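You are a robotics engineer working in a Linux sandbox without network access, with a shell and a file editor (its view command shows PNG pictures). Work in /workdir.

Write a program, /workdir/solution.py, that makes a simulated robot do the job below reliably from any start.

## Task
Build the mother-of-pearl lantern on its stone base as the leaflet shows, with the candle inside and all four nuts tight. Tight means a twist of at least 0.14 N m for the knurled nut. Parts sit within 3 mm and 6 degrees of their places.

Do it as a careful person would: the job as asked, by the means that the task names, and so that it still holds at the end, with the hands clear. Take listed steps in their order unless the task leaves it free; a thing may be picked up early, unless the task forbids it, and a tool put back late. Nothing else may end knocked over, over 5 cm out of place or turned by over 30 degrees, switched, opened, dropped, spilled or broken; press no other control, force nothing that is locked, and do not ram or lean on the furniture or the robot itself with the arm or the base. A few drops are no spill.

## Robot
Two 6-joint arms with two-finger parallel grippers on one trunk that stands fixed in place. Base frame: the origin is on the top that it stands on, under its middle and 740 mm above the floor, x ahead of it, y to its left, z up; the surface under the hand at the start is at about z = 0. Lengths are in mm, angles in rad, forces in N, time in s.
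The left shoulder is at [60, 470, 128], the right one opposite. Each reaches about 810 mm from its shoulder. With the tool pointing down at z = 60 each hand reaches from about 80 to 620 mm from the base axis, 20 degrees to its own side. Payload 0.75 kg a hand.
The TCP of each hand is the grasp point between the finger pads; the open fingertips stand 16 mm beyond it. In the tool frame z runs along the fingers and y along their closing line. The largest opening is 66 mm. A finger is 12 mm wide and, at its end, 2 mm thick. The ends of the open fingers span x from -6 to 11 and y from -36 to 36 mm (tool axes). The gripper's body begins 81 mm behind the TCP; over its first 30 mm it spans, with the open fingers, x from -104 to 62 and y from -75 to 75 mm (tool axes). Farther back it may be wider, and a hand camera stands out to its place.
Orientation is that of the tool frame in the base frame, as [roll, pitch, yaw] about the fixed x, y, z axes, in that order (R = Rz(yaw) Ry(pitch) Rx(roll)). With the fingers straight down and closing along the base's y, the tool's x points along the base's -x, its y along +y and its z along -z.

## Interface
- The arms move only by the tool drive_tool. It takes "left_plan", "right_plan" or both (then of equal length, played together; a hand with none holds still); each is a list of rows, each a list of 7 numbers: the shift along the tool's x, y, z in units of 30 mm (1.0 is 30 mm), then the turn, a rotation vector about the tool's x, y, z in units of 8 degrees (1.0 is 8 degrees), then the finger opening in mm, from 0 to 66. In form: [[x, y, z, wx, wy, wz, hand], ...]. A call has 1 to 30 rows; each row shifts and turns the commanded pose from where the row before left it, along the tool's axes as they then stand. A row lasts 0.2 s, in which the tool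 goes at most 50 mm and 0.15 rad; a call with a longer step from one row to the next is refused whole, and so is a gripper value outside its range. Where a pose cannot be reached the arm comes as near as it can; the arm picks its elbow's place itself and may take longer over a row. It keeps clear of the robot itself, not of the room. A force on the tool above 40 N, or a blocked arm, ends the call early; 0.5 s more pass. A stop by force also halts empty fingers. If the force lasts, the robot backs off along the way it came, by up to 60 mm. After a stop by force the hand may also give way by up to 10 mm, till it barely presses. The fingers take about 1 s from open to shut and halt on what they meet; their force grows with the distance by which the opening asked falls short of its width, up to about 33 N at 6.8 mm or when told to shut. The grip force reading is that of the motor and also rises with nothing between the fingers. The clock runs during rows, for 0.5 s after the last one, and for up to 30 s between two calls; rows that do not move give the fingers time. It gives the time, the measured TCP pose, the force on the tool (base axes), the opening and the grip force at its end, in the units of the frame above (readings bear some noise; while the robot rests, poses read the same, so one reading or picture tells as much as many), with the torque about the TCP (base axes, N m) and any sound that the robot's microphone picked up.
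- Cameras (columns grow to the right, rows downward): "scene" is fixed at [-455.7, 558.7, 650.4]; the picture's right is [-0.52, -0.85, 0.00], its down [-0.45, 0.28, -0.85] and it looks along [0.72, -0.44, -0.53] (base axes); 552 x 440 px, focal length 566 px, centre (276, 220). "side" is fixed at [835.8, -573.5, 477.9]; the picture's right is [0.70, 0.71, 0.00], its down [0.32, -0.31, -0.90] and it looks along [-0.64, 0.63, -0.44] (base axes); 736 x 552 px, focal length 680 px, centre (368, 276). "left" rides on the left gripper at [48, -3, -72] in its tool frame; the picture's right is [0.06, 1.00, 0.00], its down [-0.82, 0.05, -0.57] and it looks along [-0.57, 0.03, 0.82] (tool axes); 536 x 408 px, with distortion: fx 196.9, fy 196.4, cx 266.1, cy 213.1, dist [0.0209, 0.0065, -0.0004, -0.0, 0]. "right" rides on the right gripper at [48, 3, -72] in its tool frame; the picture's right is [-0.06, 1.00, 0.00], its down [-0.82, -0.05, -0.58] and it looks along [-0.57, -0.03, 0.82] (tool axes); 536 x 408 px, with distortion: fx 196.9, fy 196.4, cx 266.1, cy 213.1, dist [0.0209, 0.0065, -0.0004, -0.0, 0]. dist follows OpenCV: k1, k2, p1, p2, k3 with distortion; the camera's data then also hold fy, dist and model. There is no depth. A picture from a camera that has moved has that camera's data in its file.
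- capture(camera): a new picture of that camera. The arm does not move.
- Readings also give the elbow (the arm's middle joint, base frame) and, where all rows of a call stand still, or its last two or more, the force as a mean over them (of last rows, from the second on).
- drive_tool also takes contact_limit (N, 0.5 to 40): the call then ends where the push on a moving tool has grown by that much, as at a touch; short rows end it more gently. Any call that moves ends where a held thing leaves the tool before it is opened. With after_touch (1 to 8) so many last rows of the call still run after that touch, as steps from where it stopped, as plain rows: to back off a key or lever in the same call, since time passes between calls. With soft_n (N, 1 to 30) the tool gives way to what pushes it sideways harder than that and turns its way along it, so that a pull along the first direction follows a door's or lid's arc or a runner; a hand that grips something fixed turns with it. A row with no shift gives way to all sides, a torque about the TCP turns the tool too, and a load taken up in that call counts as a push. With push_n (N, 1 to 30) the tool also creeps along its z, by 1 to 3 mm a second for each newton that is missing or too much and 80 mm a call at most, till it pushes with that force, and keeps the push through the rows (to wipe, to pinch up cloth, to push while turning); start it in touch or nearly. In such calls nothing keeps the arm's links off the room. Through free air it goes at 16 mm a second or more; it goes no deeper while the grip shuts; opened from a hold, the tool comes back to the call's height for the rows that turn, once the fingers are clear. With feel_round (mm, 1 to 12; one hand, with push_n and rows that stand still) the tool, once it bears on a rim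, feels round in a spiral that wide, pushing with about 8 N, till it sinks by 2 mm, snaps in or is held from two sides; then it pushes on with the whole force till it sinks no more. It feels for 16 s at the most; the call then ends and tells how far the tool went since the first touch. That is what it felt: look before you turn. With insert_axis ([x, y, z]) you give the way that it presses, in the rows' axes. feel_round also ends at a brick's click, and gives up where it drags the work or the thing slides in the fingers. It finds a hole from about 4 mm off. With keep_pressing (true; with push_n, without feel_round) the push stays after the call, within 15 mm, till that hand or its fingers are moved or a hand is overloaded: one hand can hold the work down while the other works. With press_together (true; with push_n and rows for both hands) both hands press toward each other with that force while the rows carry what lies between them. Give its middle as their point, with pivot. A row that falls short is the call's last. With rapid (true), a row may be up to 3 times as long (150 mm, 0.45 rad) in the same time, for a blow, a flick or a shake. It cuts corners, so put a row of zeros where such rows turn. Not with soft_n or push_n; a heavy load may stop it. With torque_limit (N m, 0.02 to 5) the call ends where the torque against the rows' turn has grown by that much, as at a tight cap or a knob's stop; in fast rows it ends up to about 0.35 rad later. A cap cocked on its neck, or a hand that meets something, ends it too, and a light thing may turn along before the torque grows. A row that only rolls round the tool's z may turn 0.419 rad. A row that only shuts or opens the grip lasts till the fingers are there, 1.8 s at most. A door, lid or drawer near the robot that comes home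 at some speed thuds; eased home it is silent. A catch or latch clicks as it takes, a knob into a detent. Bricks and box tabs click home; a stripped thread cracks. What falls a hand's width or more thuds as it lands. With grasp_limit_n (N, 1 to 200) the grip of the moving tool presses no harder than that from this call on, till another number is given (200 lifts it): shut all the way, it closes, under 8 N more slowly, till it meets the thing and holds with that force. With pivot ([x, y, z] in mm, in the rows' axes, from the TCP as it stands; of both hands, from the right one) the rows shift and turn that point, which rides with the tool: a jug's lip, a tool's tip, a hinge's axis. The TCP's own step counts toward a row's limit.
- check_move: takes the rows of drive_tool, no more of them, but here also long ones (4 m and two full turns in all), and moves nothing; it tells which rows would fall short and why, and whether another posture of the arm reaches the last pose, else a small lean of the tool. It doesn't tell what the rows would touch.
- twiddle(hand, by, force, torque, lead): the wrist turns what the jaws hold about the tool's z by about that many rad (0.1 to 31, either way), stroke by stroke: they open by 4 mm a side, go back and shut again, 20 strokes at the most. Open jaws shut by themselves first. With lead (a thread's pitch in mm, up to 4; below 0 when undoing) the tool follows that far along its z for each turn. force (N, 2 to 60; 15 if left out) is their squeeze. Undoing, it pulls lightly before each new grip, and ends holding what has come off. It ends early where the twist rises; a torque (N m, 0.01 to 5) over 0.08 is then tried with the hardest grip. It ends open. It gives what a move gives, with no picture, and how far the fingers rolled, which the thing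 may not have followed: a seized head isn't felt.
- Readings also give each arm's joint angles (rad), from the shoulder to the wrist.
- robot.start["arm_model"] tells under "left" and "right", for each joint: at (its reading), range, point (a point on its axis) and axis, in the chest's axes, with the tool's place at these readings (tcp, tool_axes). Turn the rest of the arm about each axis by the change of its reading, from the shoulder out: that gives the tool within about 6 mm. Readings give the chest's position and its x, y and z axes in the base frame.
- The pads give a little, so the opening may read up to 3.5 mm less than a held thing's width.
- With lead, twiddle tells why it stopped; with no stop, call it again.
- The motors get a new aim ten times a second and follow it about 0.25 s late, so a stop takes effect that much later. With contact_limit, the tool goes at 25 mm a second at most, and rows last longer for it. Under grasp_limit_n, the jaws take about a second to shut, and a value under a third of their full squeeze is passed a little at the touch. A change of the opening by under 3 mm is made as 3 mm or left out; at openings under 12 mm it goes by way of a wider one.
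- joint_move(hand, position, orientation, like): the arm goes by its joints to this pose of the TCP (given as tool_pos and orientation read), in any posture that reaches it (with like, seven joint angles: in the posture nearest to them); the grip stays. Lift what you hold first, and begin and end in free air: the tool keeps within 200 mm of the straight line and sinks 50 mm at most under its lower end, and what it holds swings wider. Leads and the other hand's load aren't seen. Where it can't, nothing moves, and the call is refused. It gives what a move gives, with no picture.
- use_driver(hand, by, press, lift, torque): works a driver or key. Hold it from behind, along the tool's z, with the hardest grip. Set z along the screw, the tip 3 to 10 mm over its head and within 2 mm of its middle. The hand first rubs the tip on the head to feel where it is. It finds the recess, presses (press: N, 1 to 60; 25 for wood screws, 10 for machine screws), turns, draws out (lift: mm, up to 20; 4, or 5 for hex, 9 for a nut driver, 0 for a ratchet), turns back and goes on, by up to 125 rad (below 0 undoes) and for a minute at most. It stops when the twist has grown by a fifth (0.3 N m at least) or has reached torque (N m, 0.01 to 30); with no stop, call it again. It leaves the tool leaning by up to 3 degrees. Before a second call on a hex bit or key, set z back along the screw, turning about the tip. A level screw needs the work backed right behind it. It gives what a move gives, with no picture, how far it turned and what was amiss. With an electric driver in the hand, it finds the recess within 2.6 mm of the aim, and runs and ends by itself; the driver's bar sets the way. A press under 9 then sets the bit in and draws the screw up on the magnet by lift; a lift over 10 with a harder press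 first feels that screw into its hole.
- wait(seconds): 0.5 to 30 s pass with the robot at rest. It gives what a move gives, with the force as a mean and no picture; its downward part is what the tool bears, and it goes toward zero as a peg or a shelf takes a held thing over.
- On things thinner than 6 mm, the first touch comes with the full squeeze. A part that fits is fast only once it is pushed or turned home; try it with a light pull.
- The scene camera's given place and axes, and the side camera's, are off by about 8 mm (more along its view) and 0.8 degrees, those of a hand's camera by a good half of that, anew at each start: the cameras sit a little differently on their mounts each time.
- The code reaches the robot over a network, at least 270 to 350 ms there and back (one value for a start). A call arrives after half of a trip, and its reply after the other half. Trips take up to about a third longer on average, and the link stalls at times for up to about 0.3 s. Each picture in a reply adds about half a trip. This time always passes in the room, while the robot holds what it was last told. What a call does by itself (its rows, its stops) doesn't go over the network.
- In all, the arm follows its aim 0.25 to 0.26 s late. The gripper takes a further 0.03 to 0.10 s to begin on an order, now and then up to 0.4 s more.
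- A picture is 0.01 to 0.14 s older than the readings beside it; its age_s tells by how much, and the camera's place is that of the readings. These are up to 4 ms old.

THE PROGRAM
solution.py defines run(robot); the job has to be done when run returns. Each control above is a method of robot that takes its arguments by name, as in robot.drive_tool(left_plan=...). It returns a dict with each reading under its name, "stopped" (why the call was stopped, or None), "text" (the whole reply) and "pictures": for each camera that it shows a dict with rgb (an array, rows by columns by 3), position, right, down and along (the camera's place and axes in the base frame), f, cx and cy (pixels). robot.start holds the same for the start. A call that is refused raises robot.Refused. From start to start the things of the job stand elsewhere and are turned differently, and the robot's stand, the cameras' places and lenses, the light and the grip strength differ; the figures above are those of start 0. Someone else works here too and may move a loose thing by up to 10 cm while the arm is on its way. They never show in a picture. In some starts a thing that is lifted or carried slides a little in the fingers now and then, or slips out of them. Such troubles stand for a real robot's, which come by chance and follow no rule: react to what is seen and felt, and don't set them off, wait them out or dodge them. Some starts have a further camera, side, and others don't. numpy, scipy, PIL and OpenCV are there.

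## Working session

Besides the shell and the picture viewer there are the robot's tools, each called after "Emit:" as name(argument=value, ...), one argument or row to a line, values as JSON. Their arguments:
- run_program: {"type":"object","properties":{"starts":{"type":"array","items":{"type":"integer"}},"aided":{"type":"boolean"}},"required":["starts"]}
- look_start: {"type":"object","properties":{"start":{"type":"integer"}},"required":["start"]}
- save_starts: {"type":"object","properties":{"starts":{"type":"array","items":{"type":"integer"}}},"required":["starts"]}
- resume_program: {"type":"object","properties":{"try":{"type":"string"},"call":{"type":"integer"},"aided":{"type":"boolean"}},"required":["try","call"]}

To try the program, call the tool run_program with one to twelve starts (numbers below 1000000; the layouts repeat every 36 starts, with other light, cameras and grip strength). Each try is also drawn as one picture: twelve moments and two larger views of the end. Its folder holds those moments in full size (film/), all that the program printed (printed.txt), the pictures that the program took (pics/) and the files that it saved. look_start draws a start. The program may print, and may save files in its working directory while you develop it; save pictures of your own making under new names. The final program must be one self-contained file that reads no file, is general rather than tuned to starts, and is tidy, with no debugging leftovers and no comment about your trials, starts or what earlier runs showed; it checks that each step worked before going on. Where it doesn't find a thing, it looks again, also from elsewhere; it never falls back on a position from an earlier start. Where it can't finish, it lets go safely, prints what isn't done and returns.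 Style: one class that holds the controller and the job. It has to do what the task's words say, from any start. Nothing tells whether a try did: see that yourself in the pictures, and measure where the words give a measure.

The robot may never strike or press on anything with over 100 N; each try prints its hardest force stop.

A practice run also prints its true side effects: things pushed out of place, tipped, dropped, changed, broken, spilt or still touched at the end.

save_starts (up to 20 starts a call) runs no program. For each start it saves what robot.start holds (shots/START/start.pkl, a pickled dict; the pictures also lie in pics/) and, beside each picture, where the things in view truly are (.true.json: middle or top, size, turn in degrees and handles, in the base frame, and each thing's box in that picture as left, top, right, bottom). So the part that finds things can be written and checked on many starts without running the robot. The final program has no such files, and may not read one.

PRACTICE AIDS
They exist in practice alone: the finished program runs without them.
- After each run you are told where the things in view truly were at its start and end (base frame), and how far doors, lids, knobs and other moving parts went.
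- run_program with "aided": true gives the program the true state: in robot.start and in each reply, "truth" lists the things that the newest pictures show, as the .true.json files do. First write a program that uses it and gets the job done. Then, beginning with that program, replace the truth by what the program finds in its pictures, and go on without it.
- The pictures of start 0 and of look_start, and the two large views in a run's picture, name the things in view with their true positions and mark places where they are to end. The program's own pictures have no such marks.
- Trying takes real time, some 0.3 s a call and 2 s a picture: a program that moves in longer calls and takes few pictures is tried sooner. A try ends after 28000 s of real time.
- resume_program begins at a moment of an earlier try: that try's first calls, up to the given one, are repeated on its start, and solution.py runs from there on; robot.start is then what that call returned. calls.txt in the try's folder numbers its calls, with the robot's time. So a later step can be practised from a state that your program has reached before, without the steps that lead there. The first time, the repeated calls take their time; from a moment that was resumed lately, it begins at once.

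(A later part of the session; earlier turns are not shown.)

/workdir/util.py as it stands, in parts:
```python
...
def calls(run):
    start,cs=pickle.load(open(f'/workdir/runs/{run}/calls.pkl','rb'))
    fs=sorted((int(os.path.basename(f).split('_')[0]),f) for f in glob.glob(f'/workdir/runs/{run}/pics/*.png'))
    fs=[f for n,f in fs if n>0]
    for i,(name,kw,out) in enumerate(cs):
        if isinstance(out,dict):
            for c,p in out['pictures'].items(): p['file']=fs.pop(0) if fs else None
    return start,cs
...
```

```bash
cd /workdir; cat src/g_planning.py src/h_handling.py; cat dev.py mk.py mkres.py sub.py
```

```text
    # ---- planning

    def station(self, part, parent, local, world, gate=0.0, seat=None):
        """A place where a hand may take a part or leave it; the opening that leads there lies `gate` above it."""
        return Record(part=part, parent=parent, local=local, world=world, gate=gate, rise=max(gate + 14, 40 * (seat is None)),
                      seat=seat, lean=shift(), holds={})

    def place_of(self, station):
        """The pose of a station, in line with the parts that guide a part into it."""
        guides = self.all(PARTS[station.part.kind].guide) if station.parent is self.base else []
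        slips = [guide.local[:2, 3] - PARTS[guide.kind].seats[guide.seat][:2, 3] for guide in guides
                 if guide.seat is not None and norm(guide.local[:2, 3] - station.local[:2, 3]) < 50]
        return self.pose(station.parent) @ shift(*np.mean(slips or [(0, 0)], 0)) @ station.local

    def is_free(self, parent, local, but):
        point = (self.pose(parent) @ local)[:3, 3]
        return all(norm(self.pose(body)[:3, 3] - point) > 12 for body in self.known()
                   if body is not but and (body.kind == but.kind or body.kind in PLATES))

    def best_hold(self, arm, grasp, station):
        """The cheapest way for a grasp to serve a station, among the part's equal turns, or None."""
        rules, options, seated = PARTS[station.part.kind], [], station.seat is not None
        steepest = -0.985 if seated and station.part.kind == "nut" else -0.45
        place = self.place_of(station)
        for like in np.array(rules.likes) @ station.lean:
            tool = place @ like @ grasp.tool
            if tool[2, 2] < steepest:
                joints = np.array([self.joints_to(arm, shift(z=z) @ tool) for z in (0, station.rise)])
                spare = np.minimum(joints - JOINT_LOW, JOINT_HIGH - joints).min(0)
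                if spare.min() > 0:
                    strain = np.maximum(1 - spare / [0.2, 0.2, 0.3, 0.3, 0.2, 0.3], 0) ** 2 @ [1, 1, 2, 1, 1, 1]
                    options.append((strain + 0.3 * joints[0, 3] ** 2 + 0.12 * joints[0, 5] ** 2, like, tool))
        best, hand = None, options and self.hand(arm, grasp.width + 10 if seated else grasp.opening)
        for cost, like, tool in sorted(options, key=lambda option: option[0]):
            if best and cost >= best.cost:
                break
            forearm = chain(arm.side, joints_for(arm.side, tool))[3]
            if tool[2, 2] > -0.9 and clearance(FOREARM_PACK, forearm, station.world, 15) < 15:
                continue
            for drop in range(0, 1 + rules.drop * seated, 2):
                room = 8 if carry(tool, hand.corners)[:, 2].min() > 0.5 else 0
                for z in np.arange(drop, station.rise + 12, 12):
                    room = clearance(hand, shift(z=z) @ tool, station.world, room) if room > 1 else room
                total = cost + (8 - room) ** 2 / 16 + drop / 4
                if room > 1 and (not best or total < best.cost):
                    best = Record(arm=arm, grasp=grasp, station=station, like=like, drop=drop, cost=total)
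                if room >= 8:
                    break
        return best

    def hold_at(self, station, arm, grasp):
        if (arm.side, id(grasp)) not in station.holds:
            station.holds[arm.side, id(grasp)] = self.best_hold(arm, grasp, station)
        return station.holds[arm.side, id(grasp)]

    def holds_at(self, station, awkward=False):
        choice = PARTS[station.part.kind].grasps + SPARE_GRASPS[station.part.kind] * awkward
        holds = (self.hold_at(station, arm, grasp) for arm in self.arms.values() for grasp in choice)
        return [hold for hold in holds if hold]

    def takes_of(self, parts, awkward=False):
        """The holds that take any of some parts; awkward ones use spare grasps, and may tip the part as they close."""
        takes = []
        for part in parts:
            world = self.obstacles(part)
            for tip in (0, -1, 1) if awkward else (0,):
                station = self.station(part, None, self.pose(part), world, part.gate)
                station.lean = shift(z=12) @ spin(0, tip * (4 if part.parent else 9) * DEG) @ shift(z=-12)
                for hold in self.holds_at(station, awkward):
                    hold.cost += 1.5 * abs(tip)
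                    takes.append(hold)
        return takes

    def cheapest_move(self, takes, stations):
        """Of some holds that take a part, the cheapest that can also leave it at one of some stations."""
        pairs = ((take, self.hold_at(station, take.arm, take.grasp)) for take in takes for station in stations)
        moves = [Record(take=take, leave=leave, cost=6 + take.grasp.cost + take.cost + leave.cost) for take, leave in pairs if leave]
        return min(moves, key=lambda move: move.cost, default=None)

    def free_seats(self, part, world):
        rules = PARTS[part.kind]
        return [self.station(part, self.base, local, world, rules.gate, seat)
                for seat, local in enumerate(rules.seats) if self.is_free(self.base, local, part)]

    def slot_stops(self, part, world):
        """Where a plate can wait upright: in the lantern on a panel, or in a rack."""
        for panel in self.all("panel"):
            if panel.seat is not None and self.is_free(self.base, PARTS["pane"].seats[panel.seat], part):
                yield [self.station(part, self.base, PARTS["pane"].seats[panel.seat], world, PARTS["pane"].gate)]
        for rack in self.all("panel rack") + self.all("pane rack"):
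            yield [self.station(part, rack, slot, world, RACK_DEPTH) for slot in rack_slots(rack.kind)
                   if self.is_free(rack, slot, part)]

    def crowded(self, part):
        """The obstacles as they will be once the lantern stands."""
        return self.obstacles(part, [Record(kind="lantern", form=FINISHED, parent=self.base, local=shift())])

    def table_stops(self, part):
        """Places on the bare table that both hands reach, the handiest first, each with the part's turns."""
        world = self.crowded(part)
        probe = pack([(shape(prism(circle(4, count=4), 1, 60, ANY)), shift())])
        size = norm(part.form.corners[:, :2], axis=1).max()
        spots = np.mgrid[60:470:20, -260:261:20].reshape(2, -1).T
        far = np.max([norm(spots - shoulder[:2], axis=1) for shoulder in SHOULDERS.values()], 0)
        spots, far = spots[far < 650], far[far < 650]
        rooms = np.array([clearance(probe, shift(*spot), world, size + 60) for spot in spots]) - size
        merits = np.where(rooms > 8, rooms - np.maximum(far - 520, 0) / 2, -np.inf)
        while np.isfinite(merits.max()):
            spot = spots[merits.argmax()]
            merits[norm(spots - spot, axis=1) < 35] = -np.inf
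            yield [self.station(part, None, shift(*spot) @ turn, world)
                   for turn in turns_about_z(12)[:max(12 // len(PARTS[part.kind].likes), 1)]]

    def plan(self, part, takes):
        """The first move of the cheapest way from some holds to a free seat, by way of a stop if need be."""
        world = self.obstacles(part)
        seats = self.free_seats(part, world)
        best = None if part.regrip else self.cheapest_move(takes, seats)
        places = self.slot_stops(part, world) if part.kind in PLATES else self.table_stops(part)
        for count, stops in enumerate(() if best and best.cost < 13 else places):
            if count > (5 if best else 25):
                break
            for stop in stops:
                first = self.cheapest_move(takes, [stop])
                onward = first and self.cheapest_move(self.holds_at(stop), seats)
                if onward and (not best or first.cost + onward.cost < best.cost):
                    best = Record(take=first.take, leave=first.leave, cost=first.cost + onward.cost)
        return best

    def next_take(self, loose):
        """The move that brings one of some loose parts on. A seated pane may move on to a seat that no loose one gets to."""
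        loose = [part for part in loose if part.parent is self.base] or loose
        stranded = [part for part in loose if not self.takes_of([part])]
        movable = [pane for pane in self.all("pane") if pane.kind == loose[0].kind and pane.seat is not None and pane.handled < 2]
        for parts, awkward in ((stranded, True), (loose, False), (loose, True), (movable, False)):
            move = parts and self.plan(loose[0] if parts is movable else parts[0], self.takes_of(parts, awkward))
            if move:
                return move
        return None

    # ---- handling

    def confirm(self, view, part):
        """Checks in a picture that a part is where it was, and else finds it again."""
        if (part.share or 0) < 0.3 and part.parent is not self.base:
            rack = part.parent
            moved = rack if rack and (rack.share or 0) < 0.3 else part
            self.lose(moved)
            self.find_again(moved, [view])
            raise Trouble(f"the {moved.kind} was not where it had been")

    def withdraw(self, arm, height):
        """Lifts the hand straight up to a height."""
        self.glide(arm, shift(z=max(height - self.pose(arm)[2, 3], 0)) @ self.pose(arm), 7)

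    def take(self, hold):
        """Grips a part and lifts it clear."""
        arm, part, grasp = hold.arm, hold.station.part, hold.grasp

        def tool(rise=0.0):
            return shift(z=rise) @ self.pose(part) @ hold.like @ grasp.tool

        self.call_on(arm)
        self.travel(arm, tool(hold.station.rise), grasp.opening)
        self.confirm(self.look(arm), part)
        arm.clear_above = tool(hold.station.rise)[2, 3]
        if part.parent is self.base:
            self.glide(arm, tool(hold.station.rise - 15))
            self.look(arm)
        for _ in range(3):
            self.glide(arm, tool())
            self.look(arm)
            miss = step_of(inv(tool()) @ self.pose(arm))
            self.note("take miss", miss[:3].round(1), (miss[3:] / DEG).round(1), "share %.2f" % (part.share or 0))  # DEV
            if (abs(miss[:3]) < [1.8, 1.3, 1.8]).all():
                break
        self.set_grip(arm, 0)
        self.note("gripped %.1f of %.1f" % (arm.opening, grasp.width), self.reading[arm.side + "_finger_force"])  # DEV
        if not -2.5 < arm.opening - grasp.width < 1.5:
            self.set_grip(arm, grasp.opening)
            self.lose(part)
            raise Trouble(f"the fingers did not get the {part.kind}")
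        arm.held, part.width, part.seat = part, arm.opening, None
        part.handled += 1
        held = self.pose(arm) @ motion(-miss * [1, 0, 1, 0, 1, 0]) @ inv(grasp.tool)
        self.locate(part, arm, held, [1, 0.4, 1, 0.7, 1.5, 0.7], self.pose(arm))
        self.withdraw(arm, arm.clear_above)
        self.look(arm)
        self.note("held", self.show(part.local @ grasp.tool), "share %.2f" % (part.share or 0))  # DEV

    def held_as_is(self, arm):
        """The hold that a hand has on its part."""
        part = arm.held
        return Record(arm=arm, cost=0, grasp=Record(tool=inv(part.local), width=part.width, opening=part.width + 14, cost=0))

    def leave(self, hold):
        """Lowers the held part to its place and lets go of it."""
        arm, station = hold.arm, hold.station
        part, gate = arm.held, station.gate
        foot = part.form.corners[part.form.corners[:, 2] < 0.1]

        def goal():
            return self.place_of(station) @ hold.like

        def tool(height):
            return shift(z=height) @ goal() @ inv(grip)

        def miss():
            return inv(goal()) @ self.pose(part)

        def sink(height, wiggle=0.0, **options):
            """Gives how high the part's foot then is."""
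            if wiggle:
                self.wiggle(arm, tool(height), wiggle, 1.5 * DEG)
            else:
                self.glide(arm, tool(height), **options)
            for eye in eyes:
                self.look(eye)
            self.note("  wiggle" if wiggle else "  to", "%.1f:" % height, self.show(miss()), "share %.2f" % (part.share or 0), self.show(grip @ inv(part.local)))  # DEV
            return carry(miss(), foot)[:, 2].max()

        def enter(depth, limit, wiggle):
            return sink(depth, stride=4, learn=False) < limit or sink(depth, wiggle) < limit

        grip = part.local
        self.call_on(arm)
        self.travel(arm, tool(station.rise))
        arm.clear_above = tool(station.rise)[2, 3]
        eyes = [arm] + (self.watch(arm, station.rise) if part.kind in PLATES and station.parent is self.base else [])
        for eye in eyes:
            self.look(eye)
        end = hold.drop or -2
        for attempt in range(3):
            if norm(step_of(inv(hold.grasp.tool) @ inv(part.local)) * [1, 1, 1, 60, 60, 60]) > 4:
                raise Trouble(f"the {part.kind} has slid in the fingers")
            for _ in range(3):
                grip = part.local
                sink(gate + 5)
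                if norm(miss()[:2, 3]) < 1.2 or not gate:
                    break
            if not gate:
                sink(-1.5, stride=3, learn=False)
                break
            if part.kind == "nut":
                sink(gate - 3, stride=3, learn=False)
                self.checkpoint("tighten")  # DEV
                self.tighten(arm)
                break
            steps = [(depth, depth + slack, wiggle) for depth, slack, wiggle in ((gate - 5, 3, 2.5 + attempt), (gate - 17, 5, 2))
                     if depth > end + 4]
            if all(enter(*step) for step in steps + [(end, end + 4, 1.5 if steps else 2.5 + attempt)]):
                break
            if hold.drop and miss()[2, 3] < 30:
                break
            sink(gate + 8)
        else:
            part.regrip = True
            raise Trouble(f"the {part.kind} does not go in")
        arm.held, part.seat, part.gate, part.regrip = None, station.seat, gate, False
        self.set_grip(arm, min(part.width + (10 if gate else 30), 66))
        if gate:
            self.locate(part, station.parent, goal(), [0.7, 0.7, 0.5 + hold.drop / 2, 0.5, 0.5, 1])
        else:
            self.stand(part, goal(), 1.5, 1.5)
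        self.withdraw(arm, arm.clear_above)
        for eye in eyes:
            self.look(eye)
            self.note("left", self.show(miss()), "share %.2f" % (part.share or 0))  # DEV

    def tighten(self, arm):
        for _ in range(4):
            self.order("twiddle", arm, hand=arm.side, by=31, force=20, torque=0.2, lead=1)
            self.note(self.reading["text"][:400].replace("\n", " | "))  # DEV
            if self.reading["stopped"]:
                break
        self.take_over(arm, arm.joints)

    # ---- the job

    def start(self):
        for arm in self.arms.values():
            self.take_over(arm, raised(arm.side, arm.joints, max(280 - self.pose(arm)[2, 3], 5)))
        self.survey()

    def make_room(self):
        """Marks the small parts that have to be moved aside before the lantern bars the way to them."""
        for part in self.all("nut") + self.all("cowl"):
            if part.local is not None:
                holds = self.holds_at(self.station(part, None, part.local, self.crowded(part)))
                part.regrip = all(hold.cost > 1.5 for hold in holds)

    def pending(self):
        """The parts that the next step is about."""
        steps = [[part] for part in self.bodies if part.regrip]
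        steps += [[part for part in self.all(kind) if part.seat is None] for kind in PARTS]
        return next((parts for parts in steps if parts), [])

    def advance(self, loose):
        """Takes the next step with some loose parts of one kind."""
        for arm in self.arms.values():
            if arm.clear_above > self.pose(arm)[2, 3] + 6:
                self.withdraw(arm, arm.clear_above)
            arm.clear_above = 0
        for arm in self.arms.values():
            if arm.held:
                move = self.plan(arm.held, [self.held_as_is(arm)])
                if not move:
                    raise Trouble(f"the {arm.held.kind} cannot be set down as it is held")
                self.describe(move.leave)  # DEV
                return self.leave(move.leave)
        lost = [part for part in loose if part not in self.known()]
        if lost:
            return self.find_again(lost[0].parent or lost[0])
        move = self.next_take(loose)
        if not move:
            raise Trouble(f"no hand can bring a {loose[0].kind} to its place")
        self.describe(move.take)  # DEV
        return self.take(move.take)

    def build(self):
        troubles = 0
        while loose := self.pending():
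            self.checkpoint(loose)  # DEV
            try:
                self.advance(loose)
            except Trouble as trouble:
                self.note("TROUBLE", trouble)  # DEV
                troubles += 1
                if troubles > 8 or "not to be seen" in str(trouble):
                    raise
        for arm in self.arms.values():
            self.park(arm)


def run(robot):
    builder = LanternBuilder(robot)
    builder.start()
    builder.make_room()
    builder.build()


# ---- development only ----
import pickle as _pickle, time as _time, os as _os, traceback as _tb
np.set_printoptions(suppress=True, linewidth=200, precision=2)
class _Recorder:
    def __init__(self, robot):
        self._r = robot; self.Refused = robot.Refused; self.start = robot.start; self.calls = []; self.n0 = 0
    def __getattr__(self, name):
        def call(**kw):
            try:
                out = getattr(self._r, name)(**kw)
            except self.Refused as e:
                self.calls.append((name, kw, 'REFUSED ' + str(e))); raise
            slim = dict(out); slim['pictures'] = {c: {k: v for k, v in p.items() if k != 'rgb'} for c, p in out.get('pictures', {}).items()}
            self.calls.append((name, kw, slim))
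            return out
        return call
_moves = []
def _n(s): return s.robot.n0 + len(s.robot.calls)
def _note(s, *a): print('%4d' % _n(s), *a, flush=True)
def _trace(s, view, bodies, edges, match, share):
    if not hasattr(view, 'marks'): view.marks = {}
    view.marks[getattr(bodies[0], 'name', 'f')] = (edges.places, match.support, share)
def _keep(s, view):
    im = cv2.resize(np.clip(view.rgb[:, :, ::-1], 0, 255).astype(np.uint8), None, fx=2, fy=2, interpolation=cv2.INTER_CUBIC)
    for places, support, share in getattr(view, 'marks', {}).values():
        for (u, v), g in zip(places, support):
            col = (255, 0, 255) if share < 0.25 else (0, 255, 0) if g > 0.3 else (0, 200, 255) if g > 0.1 else (0, 0, 255)
            cv2.circle(im, (int(((u + .5) * 2 - .5) * 16), int(((v + .5) * 2 - .5) * 16)), 18, col, -1, cv2.LINE_AA, 4)
    cv2.imwrite('o%04d.jpg' % _n(s), im, [cv2.IMWRITE_JPEG_QUALITY, 80])
def _tally(s, arm, start, path, learn):
    _moves.append(dict(n=_n(s), side=arm.side, start=start, path=np.array(path), end=arm.joints, aim=arm.aim, way=arm.way, leads=arm.leads.copy(), learn=learn, held=arm.held and arm.held.kind))
def _show(s, T):
    d = step_of(T); return '(%.1f %.1f %.1f | %.1f %.1f %.1f)' % (*d[:3], *(d[3:] / DEG))
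def _describe(s, h):
    s.note('LEAVE' if h.arm.held else 'TAKE', (h.arm.held or h.station.part).name, h.arm.side, 'tilt %.0f' % np.degrees(np.arctan2(h.grasp.tool[0, 2], -h.grasp.tool[2, 2])),
           '%s seat %s q %s cost %.1f drop %d' % (s.place_of(h.station)[:3, 3].round(), h.station.seat, s.joints_to(h.arm, s.place_of(h.station) @ h.like @ h.grasp.tool).round(2), h.cost, h.drop))
def _checkpoint(s, kind):
    d = {k: v for k, v in s.__dict__.items() if k != 'robot'}
    _pickle.dump(d, open('ck%04d.pkl' % _n(s), 'wb'))
for _k, _v in dict(note=_note, trace=_trace, keep=_keep, tally=_tally, show=_show, describe=_describe, checkpoint=_checkpoint).items(): setattr(LanternBuilder, _k, _v)
def _resume(robot, path):
    s = LanternBuilder.__new__(LanternBuilder); s.__dict__.update(_pickle.load(open(path, 'rb'))); s.robot = robot
    robot.n0 = int(path[-8:-4])
    for b in s.bodies: b.form = SHAPES[b.kind]
    return s
_run = run
def main(robot): _run(robot)
def run(robot):
    rec = _Recorder(robot)
    try:
        main(rec)
    except Exception:
        print(_tb.format_exc()[-400:])
    finally:
        _pickle.dump((robot.start, rec.calls), open('calls.pkl', 'wb')); _pickle.dump(_moves, open('moves.pkl', 'wb'))
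        print('calls', len(rec.calls), 'cpu %.0f' % _time.process_time(), ' ' * 1500)
"""mk.py [dev|final] [extra file]: joins src/*.py into solution.py"""
import sys,glob,re
mode=sys.argv[1] if len(sys.argv)>1 else 'dev'
src=''.join(open(f).read() for f in sorted(glob.glob('/workdir/src/[a-z]_*.py')))
if mode=='final':
    src=''.join(l for l in src.splitlines(True) if not l.rstrip().endswith('# DEV'))
    open('/workdir/solution.py','w').write(src)
else:
    open('/workdir/core.py','w').write(src)
    if mode=='dev':
        extra=''.join(open(f).read() for f in sys.argv[2:])
        open('/workdir/solution.py','w').write(src+open('/workdir/dev.py').read()+extra)
"""mkres.py run call extra.py : solution that resumes from the checkpoint at that call"""
import sys,base64,zlib,os
run,n=sys.argv[1],int(sys.argv[2])
data=base64.b85encode(zlib.compress(open(f'runs/{run}/ck{n:04d}.pkl','rb').read())).decode()
body=open(sys.argv[3]).read() if len(sys.argv)>3 else "def go(s): s.build()\n"
open('tmp/_res.py','w').write(f'''
def main(robot):
    import base64, zlib
    open('ck{n:04d}.pkl','wb').write(zlib.decompress(base64.b85decode({data!r})))
    go(_resume(robot,'ck{n:04d}.pkl'))
'''+body)
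os.system('python mk.py dev tmp/_res.py')
def sub(f,a,b):
    f=f if '/' in f or f.endswith('.py') else __import__('glob').glob(f'/workdir/src/{f}_*.py')[0]
    s=open(f).read(); assert s.count(a)==1,(f,s.count(a),a); open(f,'w').write(s.replace(a,b))
```

```bash
cd /workdir; grep -v discover runs/015_start7/printed.txt | tail -75 | cut -c1-420; ls runs/015_start7/ | grep ck | tail -20; cat runs/015_start7/calls.txt | sed -n 955,985p | cut -c1-200
```

```text
1260   wiggle -2.0: (0.8 0.7 3.2 | 0.6 0.7 -0.3) share 0.43 (0.3 0.0 0.2 | 0.6 -1.2 -0.2)
1262   to 18.0: (0.6 0.6 19.1 | 0.7 1.1 -0.5) share 0.54 (0.2 -0.0 0.2 | 0.7 -1.2 -0.1)
1264   to 15.0: (1.1 1.8 15.5 | 0.1 0.1 -0.0) share 0.55 (-0.0 0.0 0.0 | 0.0 0.1 0.0)
1266   to 15.0: (0.6 0.7 15.8 | 0.1 0.0 -0.1) share 0.55 (0.0 -0.0 -0.0 | -0.0 -0.1 -0.0)
1268   to 5.0: (0.5 0.5 5.8 | 0.2 -0.0 -0.1) share 0.55 (0.1 0.1 0.1 | 0.1 -0.1 -0.0)
1270   to -2.0: (0.7 0.3 3.1 | 0.4 0.1 -0.2) share 0.44 (0.1 0.0 0.1 | 0.4 -0.9 -0.1)
1272   wiggle -2.0: (0.4 -0.3 3.2 | 0.3 0.6 -0.2) share 0.47 (0.4 0.0 0.0 | 0.4 -1.3 -0.1)
1274   to 18.0: (-1.2 -0.2 17.9 | 0.5 1.0 -0.5) share 0.53 (0.1 -0.0 -0.0 | 0.5 -1.1 -0.1)
1274 TROUBLE the cowl does not go in
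1275 LEAVE cowl 1 right tilt 4 [220.  40.   0.] seat None q [ 1.28  0.66  1.2  -0.03  1.21  0.04] cost 0.0 drop 0
1280   to 5.0: (-0.9 0.9 5.6 | 0.1 0.4 0.1) share 0.62 (0.1 0.1 0.1 | 0.0 -0.3 -0.0)
1282   to -1.5: (-0.7 0.9 0.7 | 0.2 0.5 0.3) share 0.63 (0.1 0.1 0.1 | 0.1 -0.7 0.0)
1285 left (0.0 1.2 0.0 | 0.0 0.0 0.0) share 0.63
1285 TAKE cowl 1 right tilt 0 [219.  40.   0.] seat None q [1.26 0.72 1.08 0.01 1.35 0.01] cost 0.0 drop 0
1290 take miss [2.7 0.  5.2] [0.2 0.8 0.2] share 0.58
1292 take miss [-1.8 -0.3 -1.3] [ 0.  -0.4  0.2] share 0.59
1294 take miss [ 1.5 -0.1 -1.3] [0.  0.2 0.2] share 0.62
1295 gripped 16.6 of 18.4 32.9
1297 held (-2.1 -0.1 0.7 | -0.6 -0.0 -0.2) share 0.63
1297 LEAVE cowl 1 right tilt -0 [ 329. -100.  135.] seat 0 q [ 0.94  0.34  1.27  0.    1.54 -0.05] cost 0.0 drop 0
1302   to 15.0: (-0.1 -1.2 17.0 | -0.0 0.0 0.1) share 0.56 (0.0 0.0 -0.1 | 0.0 -0.1 0.0)
1304   to 5.0: (-0.1 -0.0 7.2 | -0.0 0.1 0.1) share 0.57 (0.1 -0.0 0.0 | 0.0 -0.2 -0.1)
1306   to -2.0: (0.2 0.3 2.9 | 0.3 0.5 0.1) share 0.42 (0.2 -0.0 0.1 | 0.2 -1.0 -0.2)
1308   wiggle -2.0: (1.1 0.2 2.9 | 0.4 0.6 -0.3) share 0.43 (0.6 0.0 0.0 | 0.3 -1.6 -0.1)
1310   to 18.0: (-1.1 0.5 18.0 | 0.5 1.9 -0.4) share 0.56 (0.3 0.1 0.0 | 0.3 -1.7 -0.1)
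1312   to 15.0: (0.3 0.3 14.5 | 0.2 -0.0 -0.1) share 0.57 (-0.1 0.0 0.0 | 0.0 0.2 0.0)
1314   to 5.0: (-0.3 0.5 4.9 | 0.2 0.5 0.2) share 0.54 (0.4 0.1 -0.1 | 0.1 -0.4 0.1)
1316   to -2.0: (0.2 0.3 3.3 | 0.3 0.1 0.1) share 0.47 (0.3 0.2 -0.0 | 0.2 -0.7 -0.1)
1318   wiggle -2.0: (1.0 0.1 3.0 | 0.5 0.4 -0.3) share 0.48 (0.3 0.2 0.2 | 0.5 -1.3 -0.1)
1320   to 18.0: (-0.6 0.2 18.8 | 0.7 1.5 -0.4) share 0.53 (0.2 0.1 0.1 | 0.5 -1.5 -0.1)
1322   to 15.0: (-0.3 -0.2 14.1 | 0.2 0.2 -0.1) share 0.56 (-0.0 0.0 0.0 | 0.0 0.0 0.0)
1324   to 5.0: (0.5 -0.3 7.1 | -0.0 -0.2 0.1) share 0.56 (0.1 0.0 0.0 | -0.0 0.1 0.0)
1326   to -2.0: (1.4 -0.1 2.9 | 0.3 -0.2 0.0) share 0.42 (-0.1 -0.0 0.3 | 0.4 -0.5 -0.0)
1328   wiggle -2.0: (0.4 0.9 2.8 | 0.5 0.4 -0.4) share 0.45 (0.3 0.0 0.1 | 0.5 -1.1 -0.1)
1330   to 18.0: (-0.7 0.3 18.4 | 0.5 1.2 -0.4) share 0.52 (0.0 0.0 0.1 | 0.5 -1.1 -0.0)
1330 TROUBLE the cowl does not go in
1331 LEAVE cowl 1 right tilt 4 [220.  40.   0.] seat None q [ 1.27  0.65  1.21 -0.02  1.21  0.03] cost 0.0 drop 0
1336   to 5.0: (-0.2 -0.9 5.4 | 0.2 0.2 0.1) share 0.63 (0.1 0.1 0.0 | -0.0 -0.4 -0.0)
1338   to -1.5: (0.7 -0.9 1.1 | 0.3 0.5 0.1) share 0.63 (0.1 0.1 0.2 | 0.1 -0.9 -0.0)
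1341 left (1.3 -0.4 0.0 | 0.0 0.0 -0.0) share 0.57
1341 TAKE cowl 1 right tilt 0 [221.  41.   0.] seat None q [1.26 0.73 1.07 0.01 1.35 0.01] cost 0.0 drop 0
1346 take miss [-0.2 -0.2 -0.2] [-0.  -0.1 -0. ] share 0.54
1347 gripped 16.6 of 18.4 32.7
1349 held (-0.2 -0.0 4.9 | -0.1 0.2 -0.0) share 0.64
1349 LEAVE cowl 1 right tilt 0 [ 328. -100.  135.] seat 0 q [ 0.94  0.34  1.24  0.01  1.56 -0.06] cost 0.0 drop 0
1354   to 15.0: (1.0 -0.5 15.9 | -0.2 -0.3 -0.0) share 0.53 (-0.0 0.0 -0.1 | 0.0 -0.0 -0.0)
1356   to 5.0: (0.2 -0.5 3.5 | -0.2 0.3 -0.0) share 0.49 (0.4 0.0 -0.2 | -0.0 -0.4 -0.1)
1358   to -2.0: (0.5 -0.5 2.9 | 0.1 0.6 0.1) share 0.45 (0.6 -0.0 -0.0 | 0.3 -1.4 0.1)
1360   wiggle -2.0: (-0.4 -0.8 2.8 | 0.3 1.1 0.1) share 0.45 (0.9 0.0 -0.2 | 0.3 -1.9 0.1)
1362   to 18.0: (-2.0 0.3 15.8 | 0.2 1.8 0.2) share 0.56 (0.5 0.0 0.1 | 0.3 -1.6 0.1)
1364   to 15.0: (0.2 0.2 16.0 | 0.1 -0.2 0.1) share 0.57 (-0.2 0.0 -0.1 | 0.0 0.3 0.1)
1366   to 5.0: (-0.3 0.4 3.9 | 0.2 0.2 0.0) share 0.52 (0.3 0.1 -0.1 | 0.1 -0.1 0.1)
1368   to -2.0: (-0.4 0.5 3.1 | -0.0 0.3 0.1) share 0.43 (0.3 0.1 -0.2 | 0.1 -1.0 0.0)
1370   wiggle -2.0: (-0.1 -0.0 2.9 | 0.3 1.1 -0.0) share 0.46 (0.7 0.1 -0.2 | 0.2 -1.9 0.0)
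1372   to 18.0: (-1.4 0.1 16.4 | 0.3 1.7 -0.0) share 0.55 (0.3 0.1 -0.1 | 0.3 -1.6 0.0)
1374   to 15.0: (-0.1 0.1 14.4 | 0.1 -0.3 0.0) share 0.55 (-0.3 -0.0 0.0 | 0.0 0.4 0.0)
1376   to 5.0: (-0.1 0.2 5.8 | 0.1 0.1 -0.0) share 0.56 (0.2 0.0 0.0 | -0.0 -0.1 -0.0)
1378   to -2.0: (-0.3 0.1 3.0 | 0.2 0.7 0.0) share 0.44 (0.4 -0.0 0.0 | 0.2 -1.4 -0.0)
1380   wiggle -2.0: (-0.0 0.4 2.6 | 0.2 0.9 -0.0) share 0.45 (0.6 -0.1 -0.1 | 0.2 -1.8 -0.0)
1382   to 18.0: (-0.9 0.2 16.4 | 0.3 1.2 -0.1) share 0.56 (0.1 -0.1 0.2 | 0.2 -1.4 0.0)
1382 TROUBLE the cowl does not go in
n.py", line 1482, in run
    builder.build()
    ~~~~~~~~~~~~~^^
  File "solution.py", line 1468, in build
    self.advance(loose)
    ~~~~~~~~~~~~^^^^^^^
  File "solution.py", line 1453, in advance
    return self.leave(move.leave)
           ~~~~~~~~~~^^^^^^^^^^^^
  File "solution.py", line 1401, in leave
    raise Trouble(f"the {part.kind} does not go in")
RuntimeError: the cowl does not go in

calls 1382 cpu 140                                                                                                                                                                                                                                                                                                                                                                                                                  
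ck1031.pkl
ck1036.pkl
ck1046.pkl
ck1056.pkl
ck1067.pkl
ck1102.pkl
ck1112.pkl
ck1120.pkl
ck1157.pkl
ck1167.pkl
ck1177.pkl
ck1214.pkl
ck1225.pkl
ck1233.pkl
ck1274.pkl
ck1285.pkl
ck1297.pkl
ck1330.pkl
ck1341.pkl
ck1349.pkl
955 1739.7 s drive_tool
956 1740.0 s capture
957 1742.2 s drive_tool
958 1742.6 s capture
959 1773.6 s twiddle
960 1774.7 s joint_move
961 1776.2 s drive_tool
962 1777.9 s drive_tool
963 1778.2 s capture
964 1780.3 s joint_move
965 1788.2 s drive_tool
966 1791.1 s drive_tool
967 1791.5 s capture
968 1793.7 s joint_move
969 1794.8 s drive_tool
970 1795.2 s capture
971 1797.8 s drive_tool
972 1798.3 s capture
973 1800.2 s drive_tool
974 1803.2 s drive_tool
975 1803.6 s capture
976 1805.2 s joint_move
977 1810.3 s drive_tool
978 1810.7 s capture
979 1812.5 s drive_tool
980 1812.9 s capture
981 1815.2 s drive_tool
982 1815.5 s capture
983 1884.2 s twiddle
984 1947.8 s twiddle
985 1982.9 s twiddle
```

```bash
cd /workdir; cat lab.py; cat ov.py; ls; ls start0 start0/pics; ls runs | tail -8; du -sh runs; df -h . | tail -1
```

```text
import os; os.environ['OPENBLAS_NUM_THREADS']='1'
import sys; sys.path.insert(0,'/workdir')
import types
core=types.ModuleType('core'); sys.modules['core']=core
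exec(compile(open('/workdir/core.py').read(),'/workdir/core.py','exec'),core.__dict__); exec(compile(open('/workdir/dev.py').read(),'/workdir/dev.py','exec'),core.__dict__)
from core import *
import time,pickle,glob,json
from util import *
class Lab(LanternBuilder):
    def __init__(s,start): super().__init__(Record(start=start,n0=0,calls=[]))
    def view(s,side,pic,opening=66):
        arm=s.arms[side]; v=develop(pic); v.arm=arm
        v.joints=joints_for(side,camera_pose(pic)@inv(arm.mount)); v.opening=opening; s.revisit(v); return v
    def keep(s,view): pass
    def checkpoint(s,kind): pass
def overlay(view,scale=2):
    im=cv2.resize(np.clip(view.rgb[:,:,::-1],0,255).astype(np.uint8),None,fx=scale,fy=scale,interpolation=cv2.INTER_CUBIC)
    for places,support,share in getattr(view,'marks',{}).values():
        for (u,v),g in zip(places,support):
            col=(255,0,255) if share<0.25 else (0,255,0) if g>0.3 else (0,200,255) if g>0.1 else (0,0,255)
            cv2.circle(im,(int(((u+.5)*scale-.5)*16),int(((v+.5)*scale-.5)*16)),18,col,-1,cv2.LINE_AA,4)
    return im
def start_of(n): return pickle.load(open(f'/workdir/shots/{n}/start.pkl','rb'))
def truth(n):
    T={}
    for f in glob.glob(f'/workdir/shots/{n%36}/pics/*.true.json'):
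        for t in json.load(open(f))['things']: T[(t['name'],*t['centre'])]=t
    return list(T.values())
def picture(cs,n):
    side,p=list(cs[n-1][2]['pictures'].items())[0]; p=dict(p); p['rgb']=cv2.imread(p['file'])[:,:,::-1].copy(); return side,p
def restore(run,n):
    """the builder as of the last checkpoint before call n"""
    f=[f for f in sorted(glob.glob(f'/workdir/runs/{run}/ck*.pkl')) if int(f[-8:-4])<n][-1]
    L=Lab.__new__(Lab); L.__dict__.update(pickle.load(open(f,'rb'))); L.robot=Record(n0=n,calls=[])
    for b in L.bodies: b.form=SHAPES[b.kind]
    return L
def opening_at(cs,n,side):
    for c in cs[:n][::-1]:
        if isinstance(c[2],dict) and side+'_opening' in c[2]: return c[2][side+'_opening']
    return 66.
"""ov.py run n1 n2 ... [crop=x0,y0,x1,y1] [cols=3] [scale=..]: montage of overlays (or raw pictures with raw=1)"""
import sys,glob; sys.path.insert(0,'/workdir')
from util import *
run=sys.argv[1]; ns=[a for a in sys.argv[2:] if '=' not in a]; o=dict(a.split('=') for a in sys.argv[2:] if '=' in a)
x0,y0,x1,y1=map(int,o.get('crop','0,0,536,408').split(','))
ims=[]
for n in ns:
    if o.get('raw'): im=cv2.resize(cv2.imread(calls(run)[1][int(n)-1][2]['pictures'].popitem()[1]['file']),None,fx=2,fy=2,interpolation=cv2.INTER_CUBIC)
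    else: im=cv2.imread(f'/workdir/runs/{run}/o{int(n):04d}.jpg')
    ims.append(im[2*y0:2*y1,2*x0:2*x1])
cols=int(o.get('cols',min(3,len(ims)))); sc=float(o.get('scale',min(1.5,1500/cols/ims[0].shape[1])))
montage(ims,cols,'/workdir/tmp/a.jpg',ns,sc)
boot.py
boot2.py
boot3.py
carve.py
core.py
dev.py
exp.py
geo0.py
kin0.py
kin1.py
lab.py
lib0.py
mk.py
mkres.py
mv.py
ov.py
pics
runs
shots
show.py
solution.py
src
start0
sub.py
tmp
util.py
vis0.py
start0:
pics

start0/pics:
000_left.json
000_left.png
000_right.json
000_right.png
000_scene.json
000_scene.png
000_side.json
000_side.png
014_start1
014_start2
015_start10
015_start12
015_start15
015_start18
015_start2
015_start7
1.9G	runs
/dev/vda        252G  3.7G   78G   5% /
```

```bash
cd /workdir; grep -v discover runs/015_start7/printed.txt | awk '$1>=935 && $1<=1070' | cut -c1-520; cat util.py
```

```text
 936   to 23.5: (0.4 -1.1 23.1 | -0.1 -0.0 0.0) share 0.57 (0.0 0.0 0.1 | 0.1 -0.1 0.0)
 938   to 13.5: (-0.6 1.3 13.1 | -0.0 1.4 0.3) share 0.60 (0.4 0.1 0.0 | 0.1 -1.6 0.0)
 940   to -2.0: (-1.0 0.3 0.5 | -0.1 0.2 0.2) share 0.61 (0.1 0.0 0.1 | 0.0 -0.4 0.0)
 943 left (-0.7 0.2 0.4 | 0.0 0.0 0.2) share 0.62
 943 TAKE nut 3 right tilt 0 [ 539. -394.    0.] seat None q [ 0.15  0.57  1.44  0.02  1.13 -0.06] cost 0.0 drop 0
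 948 take miss [-0.8  0.3 -1.1] [ 0.  -0.1 -0.2] share 0.30
 949 gripped 20.7 of 21.6 33.2
 951 held (0.9 0.2 -1.6 | 0.2 -0.9 0.0) share 0.37
 951 LEAVE nut 3 right tilt -1 [375. -56. 145.] seat 2 q [ 0.92  0.63  0.84  0.02  1.69 -0.34] cost 2.3 drop 0
 956   to 13.5: (0.5 0.1 12.8 | -0.1 0.7 -0.0) share 0.27 (-0.0 -0.0 0.1 | 0.0 -0.5 -0.0)
 958   to 5.5: (-1.1 -0.1 10.6 | -0.5 4.9 -0.1) share 0.27 (-0.2 -0.0 0.5 | -0.2 -5.2 0.0)
 959 time_s: 1773.6 | left_tool_pos: [271.5, 503.5, 280.3] | left_orientation: [-3.101, -0.093, -2.948] | left_ft_force: [0.5, -0.1, 1.1] | left_torque: [0.02, 0.0, 0.01] | left_opening: 65.9 | left_finger_force: 0.1 | left_joint angles: [-0.195, -0.403, 0.0, 1.801, 0.042, 1.836, 0.009] | left_elbow: [-2.0, 458.0, 427.1] | right_tool_pos: [372.8, -57.7, 172.2] | right_orientation: [-3.115, -0.016, 0.995] | right_ft_force: [
 963 left (0.2 0.4 0.1 | -0.1 -0.1 -0.0) share 0.06
 963 TAKE nut 4 right tilt 0 [ 185. -189.    0.] seat None q [ 1.14  0.08  2.23  0.02  0.84 -0.11] cost 0.0 drop 0
 967 TROUBLE the nut was not where it had been
 967 TAKE nut 4 right tilt 0 [ 186. -186.    0.] seat None q [ 1.15  0.1   2.21  0.02  0.84 -0.11] cost 0.0 drop 0
 972 take miss [-0.   0.3 -0.5] [-0.1  0.3  0.1] share 0.20
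 973 gripped 20.4 of 21.6 32.9
 975 held (0.1 0.2 -2.0 | 0.1 -0.6 -0.0) share 0.33
 975 LEAVE nut 4 right tilt -1 [ 287. -144.  145.] seat 0 q [0.95 0.15 1.6  0.02 1.41 0.22] cost 2.4 drop 0
 980   to 13.5: (-0.6 -0.5 12.8 | -0.2 0.1 0.1) share 0.23 (0.0 -0.0 -0.0 | 0.0 0.0 0.0)
 982   to 5.5: (-0.2 0.1 8.8 | -0.0 -0.2 0.1) share 0.27 (-0.3 0.1 0.6 | 0.1 0.0 0.0)
 983 time_s: 1884.2 | left_tool_pos: [271.3, 503.5, 280.6] | left_orientation: [-3.101, -0.091, -2.948] | left_ft_force: [0.4, -0.7, -0.3] | left_mean force: [0.02, -0.16, -0.11] | left_torque: [0.0, -0.03, 0.01] | left_opening: 65.9 | left_finger_force: 0.1 | left_joint angles: [-0.195, -0.405, 0.0, 1.801, 0.042, 1.836, 0.009] | left_elbow: [-2.0, 458.0, 427.1] | right_tool_pos: [284.1, -144.6, 165.0] | right_orientation: 
 984 time_s: 1947.8 | left_tool_pos: [271.3, 503.5, 280.6] | left_orientation: [-3.101, -0.091, -2.948] | left_ft_force: [0.2, 0.4, -0.4] | left_mean force: [-0.07, -0.03, 0.01] | left_torque: [-0.01, -0.02, 0.01] | left_opening: 65.9 | left_finger_force: 0.0 | left_joint angles: [-0.195, -0.405, 0.0, 1.801, 0.042, 1.836, 0.009] | left_elbow: [-2.0, 458.0, 427.1] | right_tool_pos: [281.8, -144.9, 162.1] | right_orientation:
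 985 time_s: 1982.9 | left_tool_pos: [271.3, 503.5, 280.6] | left_orientation: [-3.101, -0.091, -2.948] | left_ft_force: [-0.6, -0.6, 0.1] | left_torque: [0.01, 0.0, 0.02] | left_opening: 65.9 | left_finger_force: 0.0 | left_joint angles: [-0.195, -0.405, 0.0, 1.801, 0.042, 1.836, 0.009] | left_elbow: [-2.0, 458.0, 427.1] | right_tool_pos: [284.4, -145.2, 164.9] | right_orientation: [-3.098, 0.029, 1.021] | right_ft_force: 
 989 left (-1.1 0.5 0.3 | -0.0 -0.1 -0.0) share 0.11
 989 TAKE nut 2 right tilt 0 [ 370. -442.    0.] seat None q [ 0.08  0.1   2.21  0.02  0.84 -0.13] cost 0.0 drop 0
 994 take miss [0.3 1.3 0.4] [0.  0.  0.1] share 0.30
 995 gripped 20.4 of 21.6 32.9
 997 held (0.1 0.1 -2.5 | -0.0 -0.2 0.0) share 0.34
 997 LEAVE nut 2 right tilt -0 [ 375. -145.  145.] seat 1 q [0.8  0.33 1.34 0.02 1.48 0.06] cost 3.0 drop 0
1002   to 13.5: (-0.0 -0.2 15.0 | 0.2 0.3 0.2) share 0.28 (0.2 -0.1 0.0 | 0.1 -0.1 -0.0)
1004   to 5.5: (0.5 0.1 8.6 | 0.3 0.2 0.2) share 0.25 (0.2 -0.1 0.0 | 0.1 -0.1 -0.0)
1005 time_s: 2042.9 | left_tool_pos: [271.3, 503.5, 280.6] | left_orientation: [-3.101, -0.091, -2.948] | left_ft_force: [0.7, 0.5, -0.5] | left_torque: [0.03, 0.0, 0.01] | left_opening: 65.9 | left_finger_force: 0.0 | left_joint angles: [-0.195, -0.405, 0.0, 1.801, 0.042, 1.836, 0.009] | left_elbow: [-2.0, 458.0, 427.1] | right_tool_pos: [371.4, -146.6, 174.4] | right_orientation: [-3.119, 0.017, 0.874] | right_ft_force: [
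1009 left (-1.7 -0.7 0.7 | 0.0 -0.3 0.0) share 0.16
1009 TAKE nut 1 right tilt 0 [ 452. -277.    0.] seat None q [ 0.45  0.43  1.69  0.02  1.03 -0.28] cost 0.0 drop 0
1012 TROUBLE the nut was not where it had been
1012 TAKE nut 1 right tilt 0 [ 451. -276.    0.] seat None q [ 0.45  0.43  1.68  0.02  1.03 -0.28] cost 0.0 drop 0
1017 take miss [ 0.3 -0.7 -2.1] [ 0.2 -0.2 -0. ] share 0.12
1019 take miss [-1.5 -0.5 -0.9] [ 0.2 -0.1 -0.1] share 0.17
1020 gripped 20.7 of 21.6 33.1
1022 held (1.9 0.3 -1.7 | 0.3 0.1 0.0) share 0.27
1022 LEAVE nut 1 right tilt 0 [287. -56. 145.] seat 3 q [ 1.06  0.41  1.22  0.03  1.52 -0.19] cost 2.5 drop 0
1027   to 13.5: (-1.3 0.4 11.7 | 0.2 0.3 0.2) share 0.23 (-0.0 -0.0 -0.0 | 0.0 -0.0 -0.0)
1029   to 13.5: (-0.3 0.6 11.9 | 0.3 0.1 0.2) share 0.24 (-0.0 0.0 -0.0 | 0.0 -0.0 0.0)
1031   to 5.5: (0.0 0.2 8.2 | 0.2 -0.1 0.2) share 0.24 (-0.0 0.0 -0.0 | 0.0 -0.0 -0.0)
1032 time_s: 2120.9 | left_tool_pos: [271.3, 503.5, 280.6] | left_orientation: [-3.101, -0.091, -2.948] | left_ft_force: [-0.2, 0.7, -0.1] | left_torque: [0.03, 0.0, -0.03] | left_opening: 65.9 | left_finger_force: 0.0 | left_joint angles: [-0.195, -0.405, 0.0, 1.801, 0.042, 1.836, 0.009] | left_elbow: [-2.0, 458.0, 427.1] | right_tool_pos: [283.6, -61.4, 178.7] | right_orientation: [-3.119, 0.009, 1.351] | right_ft_force: 
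1036 left (0.0 -0.1 0.2 | 0.0 0.0 0.0) share 0.08
1036 TAKE cowl 1 left tilt 0 [516. 214.   0.] seat None q [-0.5   0.67  1.17 -0.04  1.31  0.  ] cost 0.0 drop 0
1043 take miss [ 0.4 -0.5  1.2] [-0.2  0.1  0.4] share 0.67
1044 gripped 16.6 of 18.4 33.3
1046 held (-0.7 0.0 -1.2 | -0.1 -0.1 -0.0) share 0.71
1046 LEAVE cowl 1 left tilt -0 [180. -80.   0.] seat None q [-1.34  0.85  0.84 -0.05  1.46 -0.06] cost 0.0 drop 0
1051   to 5.0: (0.1 0.5 4.1 | 0.0 0.3 -0.3) share 0.69 (-0.1 -0.0 -0.0 | 0.0 0.1 -0.0)
1053   to -1.5: (0.5 0.8 -0.3 | 0.0 -0.0 -0.1) share 0.70 (-0.1 -0.0 0.0 | 0.0 0.1 -0.0)
1056 left (0.2 0.8 0.0 | 0.0 0.0 0.0) share 0.72
1056 TAKE cowl 1 right tilt 0 [181. -80.   0.] seat None q [1.26 0.31 1.78 0.02 1.06 0.01] cost 0.0 drop 0
1064 take miss [-0.7 -0.3 -0.6] [ 0.  -0.1 -0.1] share 0.55
1065 gripped 16.6 of 18.4 33.2
1067 held (0.5 -0.2 0.7 | -0.2 0.5 0.1) share 0.61
1067 LEAVE cowl 1 right tilt 1 [ 330. -101.  135.] seat 0 q [ 0.93  0.34  1.26  0.02  1.54 -0.06] cost 0.0 drop 0
import pickle, cv2, numpy as np
def load(run): return pickle.load(open(f'/workdir/runs/{run}/log.pkl','rb'))
def pics(run): return [e for e in load(run) if e['kind']=='pic']
def bgr(e): return np.ascontiguousarray(e['pic']['rgb'][:,:,::-1])
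def montage(ims,cols,out,labels=None,scale=1):
    ims=[i.copy() for i in ims]
    if scale!=1: ims=[cv2.resize(i,None,fx=scale,fy=scale,interpolation=cv2.INTER_CUBIC if scale>1 else cv2.INTER_AREA) for i in ims]
    H=max(i.shape[0] for i in ims); W=max(i.shape[1] for i in ims)
    ims=[cv2.copyMakeBorder(i,0,H-i.shape[0],0,W-i.shape[1],cv2.BORDER_CONSTANT) for i in ims]
    if labels is not None:
        for i,l in zip(ims,labels): cv2.putText(i,str(l),(4,16),0,0.55,(0,255,255),1,cv2.LINE_AA)
    while len(ims)%cols: ims.append(np.zeros_like(ims[0]))
    cv2.imwrite(out,np.vstack([np.hstack(ims[r:r+cols]) for r in range(0,len(ims),cols)]))
import glob,os
def calls(run):
    start,cs=pickle.load(open(f'/workdir/runs/{run}/calls.pkl','rb'))
    fs=sorted((int(os.path.basename(f).split('_')[0]),f) for f in glob.glob(f'/workdir/runs/{run}/pics/*.png'))
    fs=[f for n,f in fs if n>0]
    for i,(name,kw,out) in enumerate(cs):
        if isinstance(out,dict):
            for c,p in out['pictures'].items(): p['file']=fs.pop(0) if fs else None
    return start,cs
def shots(run):
    out=[]
    for name,kw,r in calls(run)[1]:
        if name=='capture':
            p=dict(r['pictures'][kw['camera']]); p['rgb']=np.ascontiguousarray(cv2.imread(p['file'])[:,:,::-1]); out.append((kw['camera'],p))
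    return out
```

```bash
cd /workdir; python - <<'E'
from util import *
st,cs=calls('015_start7')
for n in (958,959,983,984,985,1005,1032):
    name,kw,r=cs[n-1]
    print(n,name,kw)
    t=r['text']
    print('   ',' | '.join(l for l in t.split('\n') if not l.startswith(('left_','chest'))))
    print([k for k in r if not k.startswith(('left_','right_'))])
E
```

```text
958 capture {'camera': 'right'}
    taken
['stopped', 'text', 'taken', 'pictures']
959 twiddle {'hand': 'right', 'by': 31, 'force': 20, 'torque': 0.2, 'lead': 1}
    time_s: 1773.6 | right_tool_pos: [372.8, -57.7, 172.2] | right_orientation: [-3.115, -0.016, 0.995] | right_ft_force: [1.2, 4.6, 2.2] | right_torque: [-0.21, -0.03, 0.03] | right_opening: 20.7 | right_finger_force: 19.2 | right_joint angles: [0.911, 0.588, 0.0, 0.89, 0.028, 1.649, 3.058] | right_elbow: [192.2, -298.8, 344.9] | fingers rolled: 3.019 | strokes: 5 | stopped: the arm has no room for the strokes
['stopped', 'text', 'time_s', 'chest position', 'chest axes', 'fingers rolled', 'strokes', 'pictures']
983 twiddle {'hand': 'right', 'by': 31, 'force': 20, 'torque': 0.2, 'lead': 1}
    time_s: 1884.2 | right_tool_pos: [284.1, -144.6, 165.0] | right_orientation: [-3.107, 0.007, 1.41] | right_ft_force: [1.7, 2.3, 2.4] | right_mean force: [2.51, 2.99, 3.92] | right_torque: [-0.32, 0.1, 0.0] | right_opening: 65.9 | right_finger_force: 0.3 | right_joint angles: [0.953, 0.15, 0.0, 1.593, 0.028, 1.419, 2.679] | right_elbow: [120.0, -384.9, 416.1] | fingers rolled: 3.735 | strokes: 5
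['stopped', 'text', 'time_s', 'chest position', 'chest axes', 'fingers rolled', 'strokes', 'pictures']
984 twiddle {'hand': 'right', 'by': 31, 'force': 20, 'torque': 0.2, 'lead': 1}
    time_s: 1947.8 | right_tool_pos: [281.8, -144.9, 162.1] | right_orientation: [-3.1, 0.021, 1.215] | right_ft_force: [0.5, 0.7, 4.4] | right_mean force: [-0.46, 1.46, 5.47] | right_torque: [-0.23, 0.17, 0.0] | right_opening: 65.9 | right_finger_force: 0.0 | right_joint angles: [0.955, 0.152, 0.0, 1.599, 0.035, 1.421, 2.876] | right_elbow: [120.0, -384.9, 416.1] | fingers rolled: 2.217 | strokes: 3
['stopped', 'text', 'time_s', 'chest position', 'chest axes', 'fingers rolled', 'strokes', 'pictures']
985 twiddle {'hand': 'right', 'by': 31, 'force': 20, 'torque': 0.2, 'lead': 1}
    time_s: 1982.9 | right_tool_pos: [284.4, -145.2, 164.9] | right_orientation: [-3.098, 0.029, 1.021] | right_ft_force: [2.1, 7.0, 2.9] | right_torque: [-0.3, 0.08, 0.05] | right_opening: 19.2 | right_finger_force: 19.3 | right_joint angles: [0.946, 0.157, 0.0, 1.583, 0.042, 1.433, 3.06] | right_elbow: [121.8, -384.0, 415.1] | fingers rolled: 1.1 | strokes: 4 | stopped: the arm has no room for the strokes
['stopped', 'text', 'time_s', 'chest position', 'chest axes', 'fingers rolled', 'strokes', 'pictures']
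1005 twiddle {'hand': 'right', 'by': 31, 'force': 20, 'torque': 0.2, 'lead': 1}
    time_s: 2042.9 | right_tool_pos: [371.4, -146.6, 174.4] | right_orientation: [-3.119, 0.017, 0.874] | right_ft_force: [-4.4, -2.8, -0.8] | right_torque: [0.15, -0.27, 0.07] | right_opening: 20.7 | right_finger_force: 17.4 | right_joint angles: [0.794, 0.328, 0.0, 1.304, 0.023, 1.525, 3.06] | right_elbow: [166.9, -361.0, 392.9] | fingers rolled: 2.67 | strokes: 5 | stopped: the arm has no room for the strokes
['stopped', 'text', 'time_s', 'chest position', 'chest axes', 'fingers rolled', 'strokes', 'pictures']
1032 twiddle {'hand': 'right', 'by': 31, 'force': 20, 'torque': 0.2, 'lead': 1}
    time_s: 2120.9 | right_tool_pos: [283.6, -61.4, 178.7] | right_orientation: [-3.119, 0.009, 1.351] | right_ft_force: [-7.8, -15.2, -4.3] | right_torque: [0.34, -0.24, 0.07] | right_opening: 20.7 | right_finger_force: 19.0 | right_joint angles: [1.061, 0.389, 0.0, 1.197, 0.019, 1.569, 2.852] | right_elbow: [142.1, -323.0, 383.1] | fingers rolled: 2.845 | strokes: 5 | stopped: the arm has no room for the strokes
['stopped', 'text', 'time_s', 'chest position', 'chest axes', 'fingers rolled', 'strokes', 'pictures']
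```

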